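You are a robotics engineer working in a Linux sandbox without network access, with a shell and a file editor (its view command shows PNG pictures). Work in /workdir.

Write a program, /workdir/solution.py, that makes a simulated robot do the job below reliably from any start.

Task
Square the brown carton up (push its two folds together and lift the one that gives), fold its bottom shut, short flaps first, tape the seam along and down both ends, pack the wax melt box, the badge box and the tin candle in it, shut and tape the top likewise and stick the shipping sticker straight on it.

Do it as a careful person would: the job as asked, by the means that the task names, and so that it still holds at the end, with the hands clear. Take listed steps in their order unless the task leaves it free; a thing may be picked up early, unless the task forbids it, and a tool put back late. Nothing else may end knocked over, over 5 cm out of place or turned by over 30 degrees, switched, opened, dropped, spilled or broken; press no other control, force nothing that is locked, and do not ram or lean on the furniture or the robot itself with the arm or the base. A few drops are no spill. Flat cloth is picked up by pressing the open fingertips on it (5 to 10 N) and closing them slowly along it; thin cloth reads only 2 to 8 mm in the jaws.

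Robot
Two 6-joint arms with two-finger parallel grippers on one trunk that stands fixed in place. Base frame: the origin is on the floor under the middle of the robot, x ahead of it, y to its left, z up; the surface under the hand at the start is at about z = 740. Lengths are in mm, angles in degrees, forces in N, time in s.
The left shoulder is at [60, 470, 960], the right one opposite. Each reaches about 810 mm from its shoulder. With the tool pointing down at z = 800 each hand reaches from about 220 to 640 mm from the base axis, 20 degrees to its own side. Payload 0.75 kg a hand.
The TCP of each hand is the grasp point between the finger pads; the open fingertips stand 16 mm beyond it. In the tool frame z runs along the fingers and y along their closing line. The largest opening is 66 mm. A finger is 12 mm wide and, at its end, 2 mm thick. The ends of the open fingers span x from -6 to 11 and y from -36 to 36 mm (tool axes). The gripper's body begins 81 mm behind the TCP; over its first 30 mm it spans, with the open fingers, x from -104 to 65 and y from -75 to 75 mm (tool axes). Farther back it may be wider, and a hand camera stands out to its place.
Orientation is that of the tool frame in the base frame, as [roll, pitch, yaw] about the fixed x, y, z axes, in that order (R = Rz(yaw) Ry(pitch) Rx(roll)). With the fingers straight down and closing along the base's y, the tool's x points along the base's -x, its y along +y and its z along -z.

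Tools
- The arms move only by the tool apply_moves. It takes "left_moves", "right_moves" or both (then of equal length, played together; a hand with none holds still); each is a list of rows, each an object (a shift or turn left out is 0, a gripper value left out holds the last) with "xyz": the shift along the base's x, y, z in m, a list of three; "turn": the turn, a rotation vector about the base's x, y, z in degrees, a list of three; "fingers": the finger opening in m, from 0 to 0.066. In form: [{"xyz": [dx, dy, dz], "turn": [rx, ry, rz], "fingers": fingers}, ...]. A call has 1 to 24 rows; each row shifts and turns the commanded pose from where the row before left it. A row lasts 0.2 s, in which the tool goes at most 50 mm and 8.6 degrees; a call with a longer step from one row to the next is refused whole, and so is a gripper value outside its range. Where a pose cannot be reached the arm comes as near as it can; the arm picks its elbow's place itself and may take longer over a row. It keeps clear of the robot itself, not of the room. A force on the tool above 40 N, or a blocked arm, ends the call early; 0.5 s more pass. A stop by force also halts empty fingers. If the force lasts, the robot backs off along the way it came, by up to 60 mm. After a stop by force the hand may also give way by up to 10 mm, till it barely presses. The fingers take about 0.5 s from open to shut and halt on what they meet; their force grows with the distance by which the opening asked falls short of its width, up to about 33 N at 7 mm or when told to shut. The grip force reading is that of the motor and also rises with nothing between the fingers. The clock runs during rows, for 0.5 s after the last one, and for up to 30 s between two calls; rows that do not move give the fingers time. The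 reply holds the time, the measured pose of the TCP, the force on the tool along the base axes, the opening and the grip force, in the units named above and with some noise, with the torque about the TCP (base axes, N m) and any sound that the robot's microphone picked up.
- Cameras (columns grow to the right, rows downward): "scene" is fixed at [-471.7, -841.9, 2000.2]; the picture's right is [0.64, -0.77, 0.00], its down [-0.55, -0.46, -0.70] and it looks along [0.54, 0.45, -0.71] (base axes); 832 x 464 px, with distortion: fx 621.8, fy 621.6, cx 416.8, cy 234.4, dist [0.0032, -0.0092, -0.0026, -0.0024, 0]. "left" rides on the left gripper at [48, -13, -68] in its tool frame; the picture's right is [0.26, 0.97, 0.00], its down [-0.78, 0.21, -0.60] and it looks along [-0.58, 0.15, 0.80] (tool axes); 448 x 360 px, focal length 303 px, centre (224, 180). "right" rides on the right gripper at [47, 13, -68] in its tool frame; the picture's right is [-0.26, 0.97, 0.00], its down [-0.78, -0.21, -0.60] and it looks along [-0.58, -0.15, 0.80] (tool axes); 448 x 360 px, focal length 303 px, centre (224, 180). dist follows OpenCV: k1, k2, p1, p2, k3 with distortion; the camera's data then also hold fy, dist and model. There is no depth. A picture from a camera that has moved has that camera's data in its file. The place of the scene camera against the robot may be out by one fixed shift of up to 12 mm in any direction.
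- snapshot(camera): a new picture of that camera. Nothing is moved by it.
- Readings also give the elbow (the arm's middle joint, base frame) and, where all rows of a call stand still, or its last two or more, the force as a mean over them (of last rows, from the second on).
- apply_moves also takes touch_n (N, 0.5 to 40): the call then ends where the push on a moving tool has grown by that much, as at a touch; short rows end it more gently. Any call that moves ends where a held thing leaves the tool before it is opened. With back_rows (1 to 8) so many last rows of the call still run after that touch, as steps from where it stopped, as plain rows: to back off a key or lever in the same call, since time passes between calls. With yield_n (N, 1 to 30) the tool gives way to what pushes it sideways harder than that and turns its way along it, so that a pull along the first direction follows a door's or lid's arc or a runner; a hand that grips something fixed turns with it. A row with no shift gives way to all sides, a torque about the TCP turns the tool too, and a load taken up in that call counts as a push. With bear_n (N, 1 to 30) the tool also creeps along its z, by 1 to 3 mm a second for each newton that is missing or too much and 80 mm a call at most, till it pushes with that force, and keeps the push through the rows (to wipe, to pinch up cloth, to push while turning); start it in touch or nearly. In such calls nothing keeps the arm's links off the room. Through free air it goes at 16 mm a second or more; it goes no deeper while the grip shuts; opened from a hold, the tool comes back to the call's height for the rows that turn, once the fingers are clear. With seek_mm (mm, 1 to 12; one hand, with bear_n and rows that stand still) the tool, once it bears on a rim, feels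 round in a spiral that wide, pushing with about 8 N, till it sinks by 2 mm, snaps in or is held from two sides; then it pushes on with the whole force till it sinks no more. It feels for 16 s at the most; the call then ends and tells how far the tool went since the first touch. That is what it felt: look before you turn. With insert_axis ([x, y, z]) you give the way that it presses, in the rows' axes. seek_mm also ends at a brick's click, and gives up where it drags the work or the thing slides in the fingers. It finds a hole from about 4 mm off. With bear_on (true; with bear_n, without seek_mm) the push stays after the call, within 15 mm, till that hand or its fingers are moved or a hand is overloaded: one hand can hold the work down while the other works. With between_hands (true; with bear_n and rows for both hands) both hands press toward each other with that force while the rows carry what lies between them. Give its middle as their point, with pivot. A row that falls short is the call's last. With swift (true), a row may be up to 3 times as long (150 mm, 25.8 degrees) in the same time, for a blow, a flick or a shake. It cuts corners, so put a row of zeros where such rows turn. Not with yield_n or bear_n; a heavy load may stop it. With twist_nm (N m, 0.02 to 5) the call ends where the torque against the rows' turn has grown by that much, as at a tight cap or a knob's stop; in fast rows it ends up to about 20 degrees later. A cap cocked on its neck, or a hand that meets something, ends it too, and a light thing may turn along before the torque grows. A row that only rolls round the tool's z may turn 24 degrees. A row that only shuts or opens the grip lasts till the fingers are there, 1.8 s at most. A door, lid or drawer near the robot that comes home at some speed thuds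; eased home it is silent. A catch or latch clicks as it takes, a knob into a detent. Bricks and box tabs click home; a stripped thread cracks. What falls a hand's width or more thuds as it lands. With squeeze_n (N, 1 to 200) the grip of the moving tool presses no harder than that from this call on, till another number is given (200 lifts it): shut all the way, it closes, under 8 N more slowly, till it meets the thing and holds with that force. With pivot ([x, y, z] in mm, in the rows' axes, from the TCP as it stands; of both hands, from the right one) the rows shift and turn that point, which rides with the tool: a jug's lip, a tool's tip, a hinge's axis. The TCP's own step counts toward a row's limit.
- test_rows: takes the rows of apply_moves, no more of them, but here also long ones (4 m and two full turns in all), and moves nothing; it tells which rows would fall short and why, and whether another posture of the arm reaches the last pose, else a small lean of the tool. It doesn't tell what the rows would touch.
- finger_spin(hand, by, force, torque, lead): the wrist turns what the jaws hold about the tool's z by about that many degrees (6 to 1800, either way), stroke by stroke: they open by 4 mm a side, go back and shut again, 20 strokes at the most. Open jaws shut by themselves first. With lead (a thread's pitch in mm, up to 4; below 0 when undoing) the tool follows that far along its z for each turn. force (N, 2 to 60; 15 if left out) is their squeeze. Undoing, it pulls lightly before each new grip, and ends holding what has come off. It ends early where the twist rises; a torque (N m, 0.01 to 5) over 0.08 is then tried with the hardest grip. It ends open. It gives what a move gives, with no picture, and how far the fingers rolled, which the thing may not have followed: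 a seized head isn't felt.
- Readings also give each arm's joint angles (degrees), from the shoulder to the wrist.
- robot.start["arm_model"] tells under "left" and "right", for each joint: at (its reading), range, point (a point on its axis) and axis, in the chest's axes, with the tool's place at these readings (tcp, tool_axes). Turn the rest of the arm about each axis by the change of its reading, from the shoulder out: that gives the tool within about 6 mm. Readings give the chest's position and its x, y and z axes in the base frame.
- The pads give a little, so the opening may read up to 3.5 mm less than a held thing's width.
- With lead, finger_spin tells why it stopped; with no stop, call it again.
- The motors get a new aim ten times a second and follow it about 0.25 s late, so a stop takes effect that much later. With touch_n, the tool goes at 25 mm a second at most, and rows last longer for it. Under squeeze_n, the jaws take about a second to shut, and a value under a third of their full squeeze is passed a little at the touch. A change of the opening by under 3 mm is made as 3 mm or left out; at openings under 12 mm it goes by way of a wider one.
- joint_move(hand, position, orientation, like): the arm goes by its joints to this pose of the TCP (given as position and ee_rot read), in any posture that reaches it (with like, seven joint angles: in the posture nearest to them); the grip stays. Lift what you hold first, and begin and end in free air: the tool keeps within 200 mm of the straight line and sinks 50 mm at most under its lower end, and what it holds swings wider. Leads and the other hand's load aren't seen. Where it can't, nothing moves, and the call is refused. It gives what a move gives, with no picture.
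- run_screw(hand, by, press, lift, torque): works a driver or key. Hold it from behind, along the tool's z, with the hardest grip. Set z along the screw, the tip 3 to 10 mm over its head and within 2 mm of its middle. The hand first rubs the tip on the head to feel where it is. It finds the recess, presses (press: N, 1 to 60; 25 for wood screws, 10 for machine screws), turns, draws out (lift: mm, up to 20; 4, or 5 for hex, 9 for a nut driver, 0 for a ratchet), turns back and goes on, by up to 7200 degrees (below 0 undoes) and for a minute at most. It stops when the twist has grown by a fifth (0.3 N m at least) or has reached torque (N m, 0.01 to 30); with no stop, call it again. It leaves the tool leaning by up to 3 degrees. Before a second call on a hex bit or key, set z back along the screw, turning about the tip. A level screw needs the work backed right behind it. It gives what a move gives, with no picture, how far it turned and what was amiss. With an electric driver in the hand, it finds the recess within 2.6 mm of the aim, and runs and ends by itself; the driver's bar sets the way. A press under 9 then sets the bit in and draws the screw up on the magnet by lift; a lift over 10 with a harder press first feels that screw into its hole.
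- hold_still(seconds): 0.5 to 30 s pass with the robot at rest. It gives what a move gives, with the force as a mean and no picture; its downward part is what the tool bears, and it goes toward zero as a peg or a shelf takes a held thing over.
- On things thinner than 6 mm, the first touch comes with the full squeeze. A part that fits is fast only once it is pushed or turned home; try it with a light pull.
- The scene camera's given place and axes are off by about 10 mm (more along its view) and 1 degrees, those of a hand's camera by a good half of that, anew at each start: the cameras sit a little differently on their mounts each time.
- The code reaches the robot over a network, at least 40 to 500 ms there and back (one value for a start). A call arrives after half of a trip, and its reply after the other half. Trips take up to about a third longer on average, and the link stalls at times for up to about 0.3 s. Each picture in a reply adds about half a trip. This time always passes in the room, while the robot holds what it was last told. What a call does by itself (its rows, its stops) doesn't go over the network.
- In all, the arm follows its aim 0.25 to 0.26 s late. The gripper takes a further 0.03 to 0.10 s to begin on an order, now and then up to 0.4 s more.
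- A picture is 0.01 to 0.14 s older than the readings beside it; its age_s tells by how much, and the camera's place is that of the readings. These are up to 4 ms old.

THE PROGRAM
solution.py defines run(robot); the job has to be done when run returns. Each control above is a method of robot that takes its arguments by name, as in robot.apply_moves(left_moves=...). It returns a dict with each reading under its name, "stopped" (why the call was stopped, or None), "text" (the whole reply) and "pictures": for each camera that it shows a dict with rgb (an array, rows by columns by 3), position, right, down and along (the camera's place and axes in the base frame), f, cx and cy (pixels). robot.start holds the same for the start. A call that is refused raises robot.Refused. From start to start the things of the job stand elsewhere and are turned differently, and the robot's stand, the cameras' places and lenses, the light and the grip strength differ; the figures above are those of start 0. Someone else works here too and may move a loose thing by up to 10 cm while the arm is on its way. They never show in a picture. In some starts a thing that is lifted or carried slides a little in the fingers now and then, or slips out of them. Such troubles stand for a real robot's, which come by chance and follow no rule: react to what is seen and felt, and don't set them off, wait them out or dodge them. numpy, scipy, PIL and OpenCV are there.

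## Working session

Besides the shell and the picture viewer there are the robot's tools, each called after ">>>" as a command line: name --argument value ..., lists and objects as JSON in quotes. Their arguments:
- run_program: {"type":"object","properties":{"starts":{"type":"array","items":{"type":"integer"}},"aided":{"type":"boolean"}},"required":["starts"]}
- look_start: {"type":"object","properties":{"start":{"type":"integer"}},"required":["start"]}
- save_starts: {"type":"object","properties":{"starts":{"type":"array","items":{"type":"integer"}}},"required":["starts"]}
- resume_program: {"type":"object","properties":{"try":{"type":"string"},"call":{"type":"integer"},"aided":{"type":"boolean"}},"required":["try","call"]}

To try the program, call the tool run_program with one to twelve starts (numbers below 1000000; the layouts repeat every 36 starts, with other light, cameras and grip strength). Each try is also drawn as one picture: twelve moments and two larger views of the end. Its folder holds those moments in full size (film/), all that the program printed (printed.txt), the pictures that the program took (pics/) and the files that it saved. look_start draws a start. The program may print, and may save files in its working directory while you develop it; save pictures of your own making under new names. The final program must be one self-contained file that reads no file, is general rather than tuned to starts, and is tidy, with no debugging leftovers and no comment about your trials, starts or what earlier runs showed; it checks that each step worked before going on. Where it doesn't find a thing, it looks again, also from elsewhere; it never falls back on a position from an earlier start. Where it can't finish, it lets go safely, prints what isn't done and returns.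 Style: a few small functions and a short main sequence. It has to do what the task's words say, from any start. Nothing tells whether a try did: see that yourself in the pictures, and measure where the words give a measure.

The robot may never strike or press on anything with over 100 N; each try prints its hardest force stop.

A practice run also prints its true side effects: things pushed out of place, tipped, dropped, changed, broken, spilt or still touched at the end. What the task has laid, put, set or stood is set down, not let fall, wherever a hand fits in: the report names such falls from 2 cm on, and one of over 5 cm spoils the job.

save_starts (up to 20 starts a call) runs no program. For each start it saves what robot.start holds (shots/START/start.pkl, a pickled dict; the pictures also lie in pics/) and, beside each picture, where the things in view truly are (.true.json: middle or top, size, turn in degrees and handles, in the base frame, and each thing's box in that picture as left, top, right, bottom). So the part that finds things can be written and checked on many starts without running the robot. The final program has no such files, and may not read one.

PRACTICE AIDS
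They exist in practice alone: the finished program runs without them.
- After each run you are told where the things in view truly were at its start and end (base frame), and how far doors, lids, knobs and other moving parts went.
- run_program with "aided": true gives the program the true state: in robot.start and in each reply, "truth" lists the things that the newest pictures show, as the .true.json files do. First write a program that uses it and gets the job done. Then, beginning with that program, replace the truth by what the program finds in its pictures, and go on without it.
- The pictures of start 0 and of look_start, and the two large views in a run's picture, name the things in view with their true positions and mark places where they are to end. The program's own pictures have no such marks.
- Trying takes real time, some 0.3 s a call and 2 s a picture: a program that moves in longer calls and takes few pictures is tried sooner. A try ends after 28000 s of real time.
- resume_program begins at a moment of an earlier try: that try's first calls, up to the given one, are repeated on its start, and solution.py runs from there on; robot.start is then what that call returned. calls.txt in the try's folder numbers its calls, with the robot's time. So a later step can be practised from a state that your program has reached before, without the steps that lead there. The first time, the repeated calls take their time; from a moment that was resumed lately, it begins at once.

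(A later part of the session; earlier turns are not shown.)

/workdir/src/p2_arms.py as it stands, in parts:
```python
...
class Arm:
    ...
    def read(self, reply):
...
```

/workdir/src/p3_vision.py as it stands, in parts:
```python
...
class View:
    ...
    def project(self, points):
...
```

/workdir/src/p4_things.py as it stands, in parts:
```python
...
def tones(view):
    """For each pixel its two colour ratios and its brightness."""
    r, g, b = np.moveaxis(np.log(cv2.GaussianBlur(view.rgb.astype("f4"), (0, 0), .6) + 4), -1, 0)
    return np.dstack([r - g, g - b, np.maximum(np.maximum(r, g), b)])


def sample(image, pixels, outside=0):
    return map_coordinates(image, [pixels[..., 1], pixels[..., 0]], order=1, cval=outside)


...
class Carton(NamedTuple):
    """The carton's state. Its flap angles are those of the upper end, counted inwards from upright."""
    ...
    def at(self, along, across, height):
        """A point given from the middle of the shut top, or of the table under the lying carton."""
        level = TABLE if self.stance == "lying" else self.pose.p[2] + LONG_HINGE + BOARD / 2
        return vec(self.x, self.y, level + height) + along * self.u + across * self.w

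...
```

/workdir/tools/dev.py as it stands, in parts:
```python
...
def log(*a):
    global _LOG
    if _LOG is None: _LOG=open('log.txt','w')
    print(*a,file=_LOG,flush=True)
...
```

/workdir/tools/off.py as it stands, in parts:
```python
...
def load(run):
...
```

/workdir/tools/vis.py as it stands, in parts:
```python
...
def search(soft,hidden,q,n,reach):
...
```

View /workdir/view/a.png

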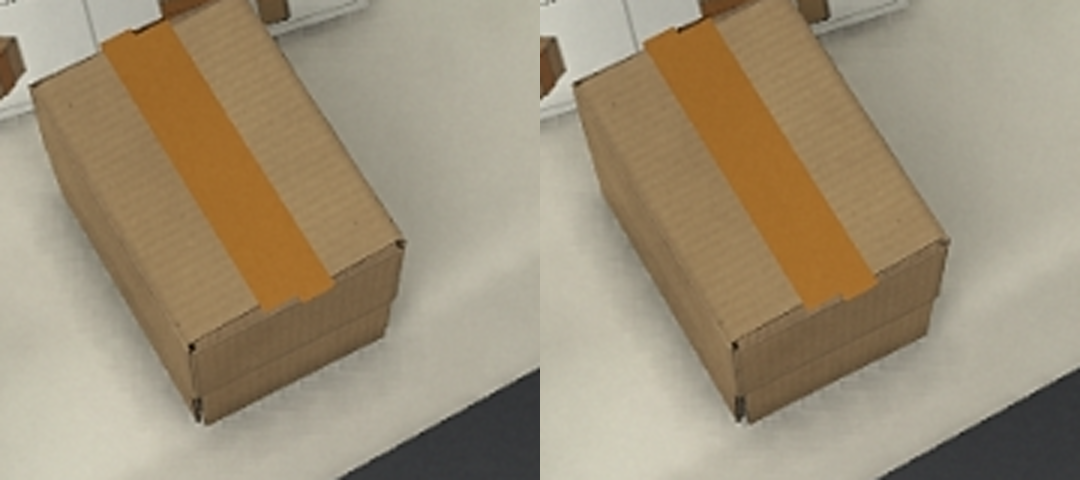

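```bash
cd /workdir; cat > tools/rl <<'E'
#!/bin/bash
# rl RUN STEP [near]: compact roller log
W=300 /workdir/tools/st $1 $2 'roller -?[0-9]+ -?[0-9]+ -?[0-9]+ op|!|## hold|## taped' | python3 -c "
import sys,re
near='$3'=='near'; on=not near
for l in sys.stdin:
    m=re.match(r'\[(\d+)\] (\S+).* P (\S+) \S+ (\S+) Mz (\S+) roller (\S+) (\S+) (\S+) op (\S+) q (.*)',l)
    if m:
        if m[2]!='roll': continue
        on=not near or int(m[6])<-95
        if on: print(' | %s,%s P%s M%s'%(m[6],m[8],m[3],m[5].replace('0.','.'))+(' op'+m[9] if abs(float(m[9])-22)>1 else ''),end='')
    elif 'heard:' in l and 'reach' not in l:
        if on: print(' <'+l.split('heard: ')[1].strip().replace('rip','R').replace(', ','')+'>',end='')
    elif 'taped' in l: print(' ==',l.split()[2])
    elif 'hold' not in l: print(' !'+l.strip()[-70:-40],end='')
"; echo
E
for s in 3 16; do tools/rl 082_start$s tape_bottom near; done; python3 - <<'E'
import cv2,glob,numpy as np,re
ims=[]
for s in (0,3,13,16):
    T=open(f'/workdir/runs/082_start{s}/log.txt').read().split('\n')
    ns=[int(re.search(r'\[(\d+)\]',l)[1]) for l in T if 'see_carton' in l and re.search(r'flaps 90 9\d 90',l)]
    for n in (ns[0],ns[-1]):
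        i=cv2.imread(f'/workdir/runs/082_start{s}/v{n}_scene.png')[130:330,320:540]; i=cv2.resize(i,None,fx=1.4,fy=1.4,interpolation=cv2.INTER_CUBIC); cv2.putText(i,f'{s}:{n}',(3,14),0,.5,(0,0,255),1); ims.append(i)
cv2.imwrite('/workdir/view/a.png',np.vstack([np.hstack(ims[:4]),np.hstack(ims[4:])])); print('ok')
E
```

```text
 == False
 | -103,10 P0 M-.61 | -122,6 P0 M.25 | -130,2 P0 M.26 | -129,-7 P1 M.31 | -123,-12 P4 M.66 | -120,-10 P6 M.80 | -117,-9 P7 M.81 <R> | -117,-11 P8 M.84 | -116,-13 P9 M.86 <R> | -114,-25 P10 M.88 | -111,-37 P10 M.89 | -110,-46 P11 M.88 | -108,-57 P11 M.85 | -108,-49 P6 M.35 | -107,-48 P6 M.33 | -109,-47 P6 M.34 | -112,-47 P6 M.40 | -114,-46 P6 M.46 | -117,-45 P6 M.51 | -119,-44 P6 M.58 | -122,-43 P6 M.69 <snap> == False
 | -102,10 P0 M-.64 | -122,5 P0 M.28 ! 4 at its end (1 is at the sho | -123,0 P0 M.33 !4 at its end (1 is at the shou !4 at its end (1 is at the shou <snap> == False
 | -102,10 P0 M-.49 | -121,3 P0 M.25 | -130,3 P0 M.28 | -128,-5 P1 M.29 | -121,-12 P4 M.59 | -120,-12 P7 M.74 <R> | -117,-10 P8 M.77 | -114,-11 P9 M.75 | -113,-14 P11 M.81 | -110,-24 P12 M.85 <R> | -108,-36 P12 M.88 | -105,-46 P13 M.91 | -104,-56 P13 M.85 op23.3 | -103,-48 P7 M.31 op23.3 | -102,-47 P7 M.29 op23.3 | -105,-47 P7 M.32 op23.3 | -108,-47 P7 M.41 op23.3 | -110,-46 P7 M.53 op23.3 | -113,-45 P7 M.59 op23.3 | -114,-42 P7 M.57 op23.3 | -117,-42 P7 M.59 op23.3 <snap>
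 == False
 | -105,11 P0 M-.40 | -123,4 P0 M.28 | -131,5 P0 M.30 | -127,-4 P1 M.25 | -122,-11 P4 M.54 | -119,-12 P7 M.71 | -118,-12 P8 M.76 <R> | -116,-14 P10 M.81 | -115,-16 P10 M.86 | -113,-23 P11 M.88 <R> | -113,-35 P11 M.86 | -110,-45 P12 M.90 | -109,-55 P12 M.91 | -108,-50 P6 M.40 | -107,-48 P6 M.33 | -108,-47 P6 M.39 | -109,-48 P6 M.36 | -111,-46 P6 M.42 | -114,-45 P6 M.50 | -116,-44 P6 M.49 | -120,-43 P6 M.56 <snap> == True

ok
```

View /workdir/view/a.png

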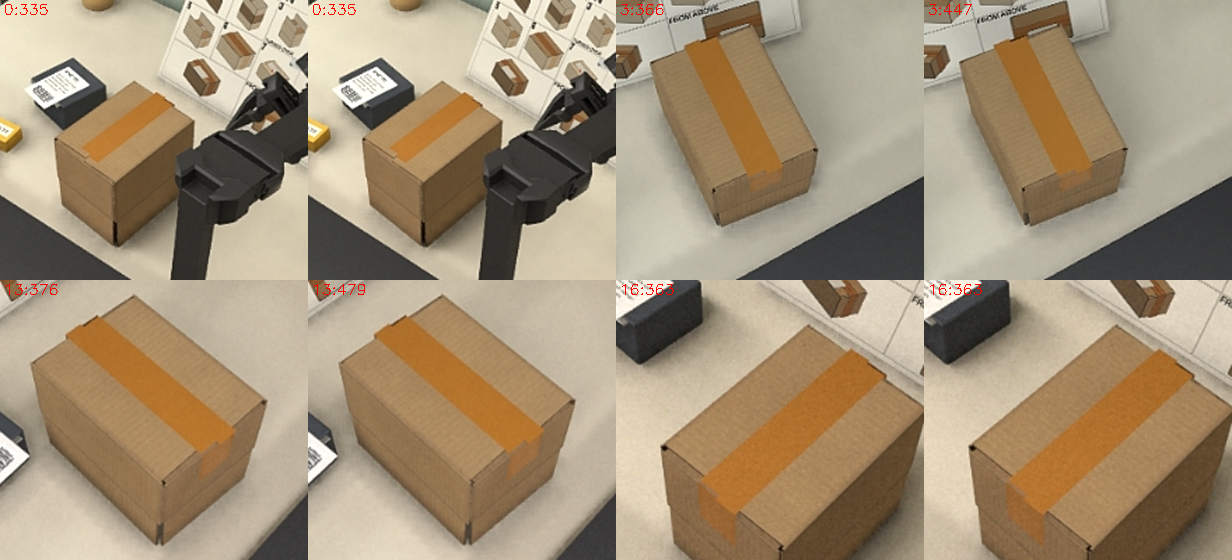

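```bash
cd /workdir; W=170 tools/st 082_start16 flip | head -14;  W=170 tools/st 082_start16 flare | head -8; cat > /tmp/r1.py <<'E'
exec(open('/workdir/tools/off.py').read())
import re
ims=[]
for s,k in ((3,0),(13,0),(13,-1),(16,0)):
    rig,V,T=load(f'082_start{s}')
    L=[l for l in open(f'/workdir/runs/082_start{s}/log.txt') if 'see_carton inverted' in l and re.search(r'flaps 90 9\d 90',l)]
    l=L[k]; n=int(re.search(r'\[(\d+)\]',l)[1]); num=[float(x) for x in l.split('inverted')[1].split('flaps')[0].split()]
    c=Carton(*num,90,90,90,90,'inverted'); v=[v for v in V if v.n==n][0]
    G=np.array([[c.at(-108.5,w,z) for w in np.arange(75,-75,-.5)] for z in np.arange(10,-110,-.5)]); px=v.project(G).astype('f4')
    im=cv2.remap(v.rgb[...,::-1].copy(),px[...,0],px[...,1],cv2.INTER_CUBIC)
    for z in range(0,100,10): cv2.line(im,(0,20+2*z),(12 if z%50 else 30,20+2*z),(255,255,255),1)
    ims.append(im); t=tones(v)
    mid=np.array([c.at(-108.5,0,-z) for z in range(5,75,6)]); side=np.array([c.at(-108.5,45,-z) for z in range(5,75,6)])
    print(s,np.round(100*(sample(t[...,0]+t[...,1],v.project(mid))-sample(t[...,0]+t[...,1],v.project(side)))))
cv2.imwrite('/workdir/view/a.png',np.hstack(ims))
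E
python3 /tmp/r1.py
```

```text
==== flip call 363 real 1841 sim 562.6
## [369] check_carton inverted 376.3 -111.7 -3.1 88.8 flaps 90 90 90 90 q 0.71 | true 374.5 -113.3 866.3 az -3.1 uz -0.00 vz -1.00 th 88 ft=0 fb=90 rb=90 bt=2 bb=90 lt=0 
## [381] see_carton upright 320.4 -112.7 2.0 86.4 flaps 1 1 0 1 q 0.85 | true 320.0 -113.5 866.2 az 1.3 uz 0.00 vz -1.00 th 88 ft=0 fb=90 rb=90 bt=-1 bb=90 lb=90
==== flare call 381 real 1986 sim 598.8
## [387] check_carton upright 321.0 -111.4 1.6 86.6 flaps 2 3 2 1 q 0.71 | true 320.0 -113.5 866.3 az 1.3 uz 0.00 vz -1.00 th 88 ft=0 fb=90 rt=0 rb=90 bt=-1 bb=90 lt=0 lb
## TROUBLE a hand has landed on the carton
## [405] see_carton upright 310.6 -108.6 0.5 86.4 flaps 2 -1 -3 4 q 0.79 | true 312.0 -105.8 866.2 az -0.3 uz 0.00 vz -1.00 th 88 ft=-2 fb=90 rb=90 bt=1 bb=90 lb=90
## [411] check_carton upright 312.6 -104.5 -0.0 86.6 flaps 2 3 2 1 q 0.56 | true 312.0 -105.7 866.3 az -0.2 uz 0.00 vz -1.00 th 88 ft=-2 fb=90 rt=0 rb=90 bt=1 bb=90 lt=0 
## TROUBLE a hand has landed on the carton
## [429] see_carton upright 302.0 -99.1 -0.9 86.1 flaps 3 0 -3 3 q 0.76 | true 303.0 -95.6 866.2 az -1.6 uz -0.00 vz -1.00 th 88 ft=-1 fb=90 rb=90 bt=2 bb=90 lb=90
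## [435] check_carton upright 302.0 -95.1 -1.4 86.4 flaps 3 2 2 3 q 0.64 | true 303.0 -95.7 866.3 az -1.6 uz 0.00 vz -1.00 th 88 ft=-1 fb=90 rt=0 rb=90 bt=2 bb=90 lt=0 lb
3 [40. 33. 27. 23. 23. 24. 24. 24. 21. 16. 12.  7.]
13 [36. 31. 29. 28. 28. 29. 26. 27. 24. 18. 14.  7.]
13 [32. 26. 29. 31. 31. 30. 27. 27. 26. 21. 13.  5.]
16 [59. 49. 35. 43. 40. 38. 44. 41. 37. 23.  9.  3.]
```

View /workdir/view/a.png

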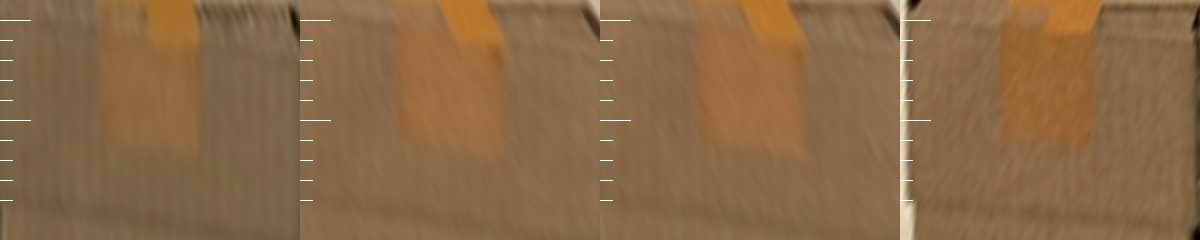

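```bash
cd /workdir; W=130 tools/st 082_start16 flip '^\[3(7[0-9])\]' | head -16; cat tools/e51.py | cut -c1-260; grep -v snap runs/071*/log.txt | head -24 | cut -c1-130
```

```text
[370] clasp l 382.4 -11.6 867.9 e 1.8 -0.2 1.9 F -1 1 2 P 0 0 0  op 65.7 q 39 41 100 -68 -59 -142
[370] clasp r 373.0 -210.2 865.8 e 3.5 0.9 -0.2 F -2 -1 1 P 0 0 0  op 65.7 q 10 29 131 -87 -77 -157
[371] clasp l 379.2 -33.3 866.9 e -0.2 -1.9 0.9 F 0 8 1 P 0 -9 0  op 65.7 q 42 42 97 -66 -57 -141
[371] clasp r 371.2 -188.8 864.9 e 0.6 2.4 -1.1 F -2 -8 0 P 0 9 0  op 65.7 q 15 30 131 -82 -75 -157
[373] clasp l 329.2 -35.4 822.1 e 2.0 -5.4 8.1 F -2 7 5 P 0 -9 0  op 65.7 q 48 45 108 -46 -60 19
[373] clasp r 337.5 -187.6 818.0 e 4.7 2.3 4.0 F 0 -6 5 P 0 9 0  op 66.0 q 15 39 132 -83 -79 11
[374] clasp l 329.9 -33.6 799.9 e 2.7 -3.6 5.9 F 1 -1 -2 P 0 0 0  op 65.7 q 48 49 106 -46 -61 19
[374] clasp r 335.6 -188.2 798.0 e 2.8 1.8 4.0 F 0 0 -1 P 0 0 0  op 65.7 q 15 43 130 -83 -79 10
[375] clasp l 325.4 9.0 963.3 e -0.4 -1.0 -0.7 F 1 -1 -2 P 0 0 0  op 65.7 q 44 18 118 -61 -51 39
[375] clasp r 334.6 -229.7 965.8 e 0.5 0.2 1.8 F 0 1 -2 P 0 0 0  op 65.7 q 7 8 136 -98 -80 40
[376] leave l 336.9 218.1 1030.1 e -3.1 -1.9 0.1 F 2 0 -1 P 0 0 0  op 65.7 q 8 -4 132 -93 -75 54
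[376] leave r 357.6 -397.7 1030.5 e -2.4 2.3 0.5 F 0 1 -2 P 0 0 0  op 65.7 q -26 -23 142 -112 -75 56
[377] jump l 334 190 1058 q 36 -26 132 -132 -24 -11
[379] jump r 338 -373 1056 q 3 -34 127 -156 -64 22
def run(robot):
    b=Bot(robot)
    for h in SIDE: b.bias[h]*=0
    B=truth_box(b); u=unit(B['R'][:,0]*A(1,1,0)); w=np.cross(UP,u); c=B['c']*A(1,1,0)+866*UP; c1=A(385,-70,0)
    def pose(h,ph,d=0,up=0,F=0):
        s=SIDE[h]; be=12*(1-ph/90); z=740+max(108*sind(ph)+126*cosd(ph),108*sind(ph)-54*cosd(ph))+up
        cc=c+(c1-c)*ph/180; cc[2]=z
        return cc+s*w*(78.5+d+max(11*sind(be),-6*sind(be))),rot(w,ph)@frame(-s*w*cosd(be)-UP*sind(be),x=UP),66,-s*w*F
    for h in SIDE:
        m,q=trace(h,[pose(h,a,0,20)[:2] for a in range(0,181,15)]); log(h,m,q[0],q[len(q)//2],q[-1],b.q(h))
        p,R=pose(h,0,70,80)[:2]; b.jump(h,p,R,like=q[0])
    b.play({h:[pose(h,0,20)] for h in SIDE},free=True)
    b.play({h:[pose(h,0,0)] for h in SIDE},step=8)
    b.play({h:[pose(h,0,0,F=9)] for h in SIDE},step=8); truth_box(b)
    for a in (0,45,90,135,180):
        b.play({h:[pose(h,x,0,20,9) for x in range(max(0,a-30),a+1,15)] for h in SIDE},step=20,turn=6,tag=f'ph{a}'); truth_box(b)
    b.play({h:[pose(h,180,0,-3,9)] for h in SIDE},step=8); truth_box(b)
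    b.play({h:[pose(h,180,0,0,0),pose(h,180,25,0,0),pose(h,180,40,170,0)] for h in SIDE},step=15); truth_box(b)
    B=truth_box(b); u=-unit(B['R'][:,0]*A(1,1,0)); w=np.cross(UP,u); c=B['c']*A(1,1,0)+845*UP; log(u)
    def at(h,ph,r=58,off=7): s=SIDE[h]; return c+s*w*75+r*(-s*w*sind(ph)+UP*cosd(ph))+off*(s*w*cosd(ph)+UP*sind(ph))
    RS={h:frame(-s*w*sind(28)-UP*cosd(28),x=-s*w) for h,s in SIDE.items()}
    for h in SIDE:
        p=at(h,0,off=-25)+60*UP+SIDE[h]*w*30; m,Q=trace(h,[(p,RS[h])]+[(at(h,a),RS[h]) for a in (0,-45,-90)]); log(h,m,Q[0],b.q(h)); b.jump(h,p+SIDE[h]*w*60,RS[h],like=Q[0]); b.go(h,p,f=0,free=True)
    b.play({h:[(at(h,0,off=-22),RS[h],0)] for h in SIDE},free=True,step=15); truth_box(b)
    F={h:0 for h in SIDE}
    for a in (-8,-16,-28,-40,-52,-64,-76,-88,-100,-112):
        n={h:s*w*cosd(a)+UP*sind(a) for h,s in SIDE.items()}
        b.play({h:[(at(h,a,off=-np.interp(a,[-28,0],[4,16])),RS[h],0,n[h]*(min(7,-a/2)+F[h]))] for h in SIDE},step=8,tag=f'ph{a}')
        for h in SIDE: F[h]=np.clip(F[h]+.3*(b.goal[h][0]-b.at(h))@n[h],-4,7)
        if a in (-16,-40,-64,-88,-112): truth_box(b)
    robot.hold_still(seconds=15)
    b.play({h:[(at(h,a,off=-6),RS[h]) for a in (-100,-85,-70,-55)]+[(at(h,-45)+A(0,10*SIDE[h],90),RS[h])] for h in SIDE},step=10); truth_box(b)
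    robot.hold_still(seconds=20); truth_box(b)
   box o [ 400.  -144.8  865.9] c [401.5 -69.8 866.1] u az -0.9 uz -0.00 vz -1.00 th 89.8
left 22.405983603820573 [  35.6   37.9  101.8  -70.2  -58.8 -141.5] [ 36.   46.6 101.5 -59.2 -72.3 -63. ] [ 37.1  47.6 102.1 -63.5
[2] jump left [405.   78.9 952.9] e [ 1.1 -2.   6.9] q [  27   24  110  -80  -63 -135] 
right 21.437198503523078 [  17.8   30.   119.6  -79.8  -70.2 -149.4] [ 17.8  40.5 119.1 -72.3 -83.6 -70.6] [ 18.8  41.7 120.  -74.
[3] jump right [ 403.6 -221.3  950.5] e [ 4.5 -0.7  4.5] q [   6   18  123  -92  -75 -140] 
[4]  l [401.2  32.  862. ] e [-1.9  1.  -4. ] F [-2  2  1] op 65.8 q [  33   40  104  -70  -61 -146]
[4]  r [ 398.3 -171.6  864.9] e [-1.5 -1.  -1.1] F [-2  0  2] op 65.8 q [  15   33  121  -82  -72 -153]
[5]  l [404.1  11.4 867.1] e [1.3 0.4 1.1] F [-2  2  2] op 65.8 q [  36   41  101  -69  -59 -144]
[5]  r [ 401.7 -151.   864.9] e [ 1.5 -0.4 -1.1] F [-2  0  1] op 65.8 q [  18   34  119  -79  -71 -152]
[6]  l [404.6   9.9 867.8] e [ 1.8 -1.1  1.8] F [-4 13  2] op 65.8 q [  36   41  101  -69  -59 -144]
[6]  r [ 402.2 -150.   865. ] e [ 2.   0.6 -1. ] F [ -1 -12   1] op 65.8 q [  18   34  119  -78  -71 -152]
   box o [ 400.8 -146.5  866.3] c [402.  -71.5 866.3] u az -0.7 uz 0.00 vz -1.00 th 89.8
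[8] ph0 l [403.6   9.9 887.3] e [ 0.8 -1.   1.3] F [ 3  8 -3] op 65.8 q [  36   38  101  -70  -59 -142]
[8] ph0 r [ 402.7 -149.8  887.4] e [2.6 0.8 1.4] F [ 3 -9 -2] op 65.5 q [  18   30  119  -79  -70 -150]
   box o [ 400.9 -146.4  889.2] c [401.6 -71.5 887.9] u az -0.4 uz 0.02 vz -1.00 th 89.8
[10] ph45 l [398.1   8.7 927.6] e [-0.5 -1.1  2.1] F [0 9 0] op 65.8 q [ 35  37 100 -70 -67 -95]
[10] ph45 r [ 399.6 -149.3  927. ] e [3.5 0.2 1.5] F [ -2 -10   1] op 65.5 q [  17   29  117  -81  -79 -102]
   box o [ 402.  -148.1  937. ] c [401.8 -73.1 934. ] u az -1.8 uz -0.70 vz -0.72 th 89.8
[12] ph90 l [396.2   7.9 873.2] e [ 1.6 -0.7  5.2] F [0 8 2] op 66.0 q [ 36  46 101 -59 -73 -63]
[12] ph90 r [ 391.9 -147.8  865.9] e [-0.   0.6 -2.1] F [ 0 -7 -2] op 65.8 q [ 18  41 119 -72 -83 -71]
   box o [ 402.4 -147.8  875.9] c [403.4 -72.8 875.4] u az -10.7 uz -1.00 vz -0.01 th 89.8
[14] ph135 l [394.6   9.5 879.2] e [4.2 0.3 4.6] F [ 4  6 -2] op 66.0 q [ 38  41 107 -55 -66 -19]
[14] ph135 r [ 384.9 -145.6  872.1] e [-2.9  3.5 -2.4] F [ 1 -7 -5] op 66.0 q [ 20  35 124 -69 -77 -26]
   box o [ 403.2 -145.5  878. ] c [405.1 -70.5 877.2] u az 178.8 uz -0.72 vz 0.70 th 89.7
```

```bash
cd /workdir; ls; wc -l src/*.py
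```

```text
pics
runs
shots
solution.py
src
start0
tools
view
  157 src/p1_geometry.py
  294 src/p2_arms.py
  117 src/p3_vision.py
  253 src/p4_things.py
  146 src/p5_job.py
  125 src/p6_goods.py
  240 src/p7_carton.py
  188 src/p8_tape.py
  119 src/p8b_label.py
   56 src/p9_main.py
 1695 total
```

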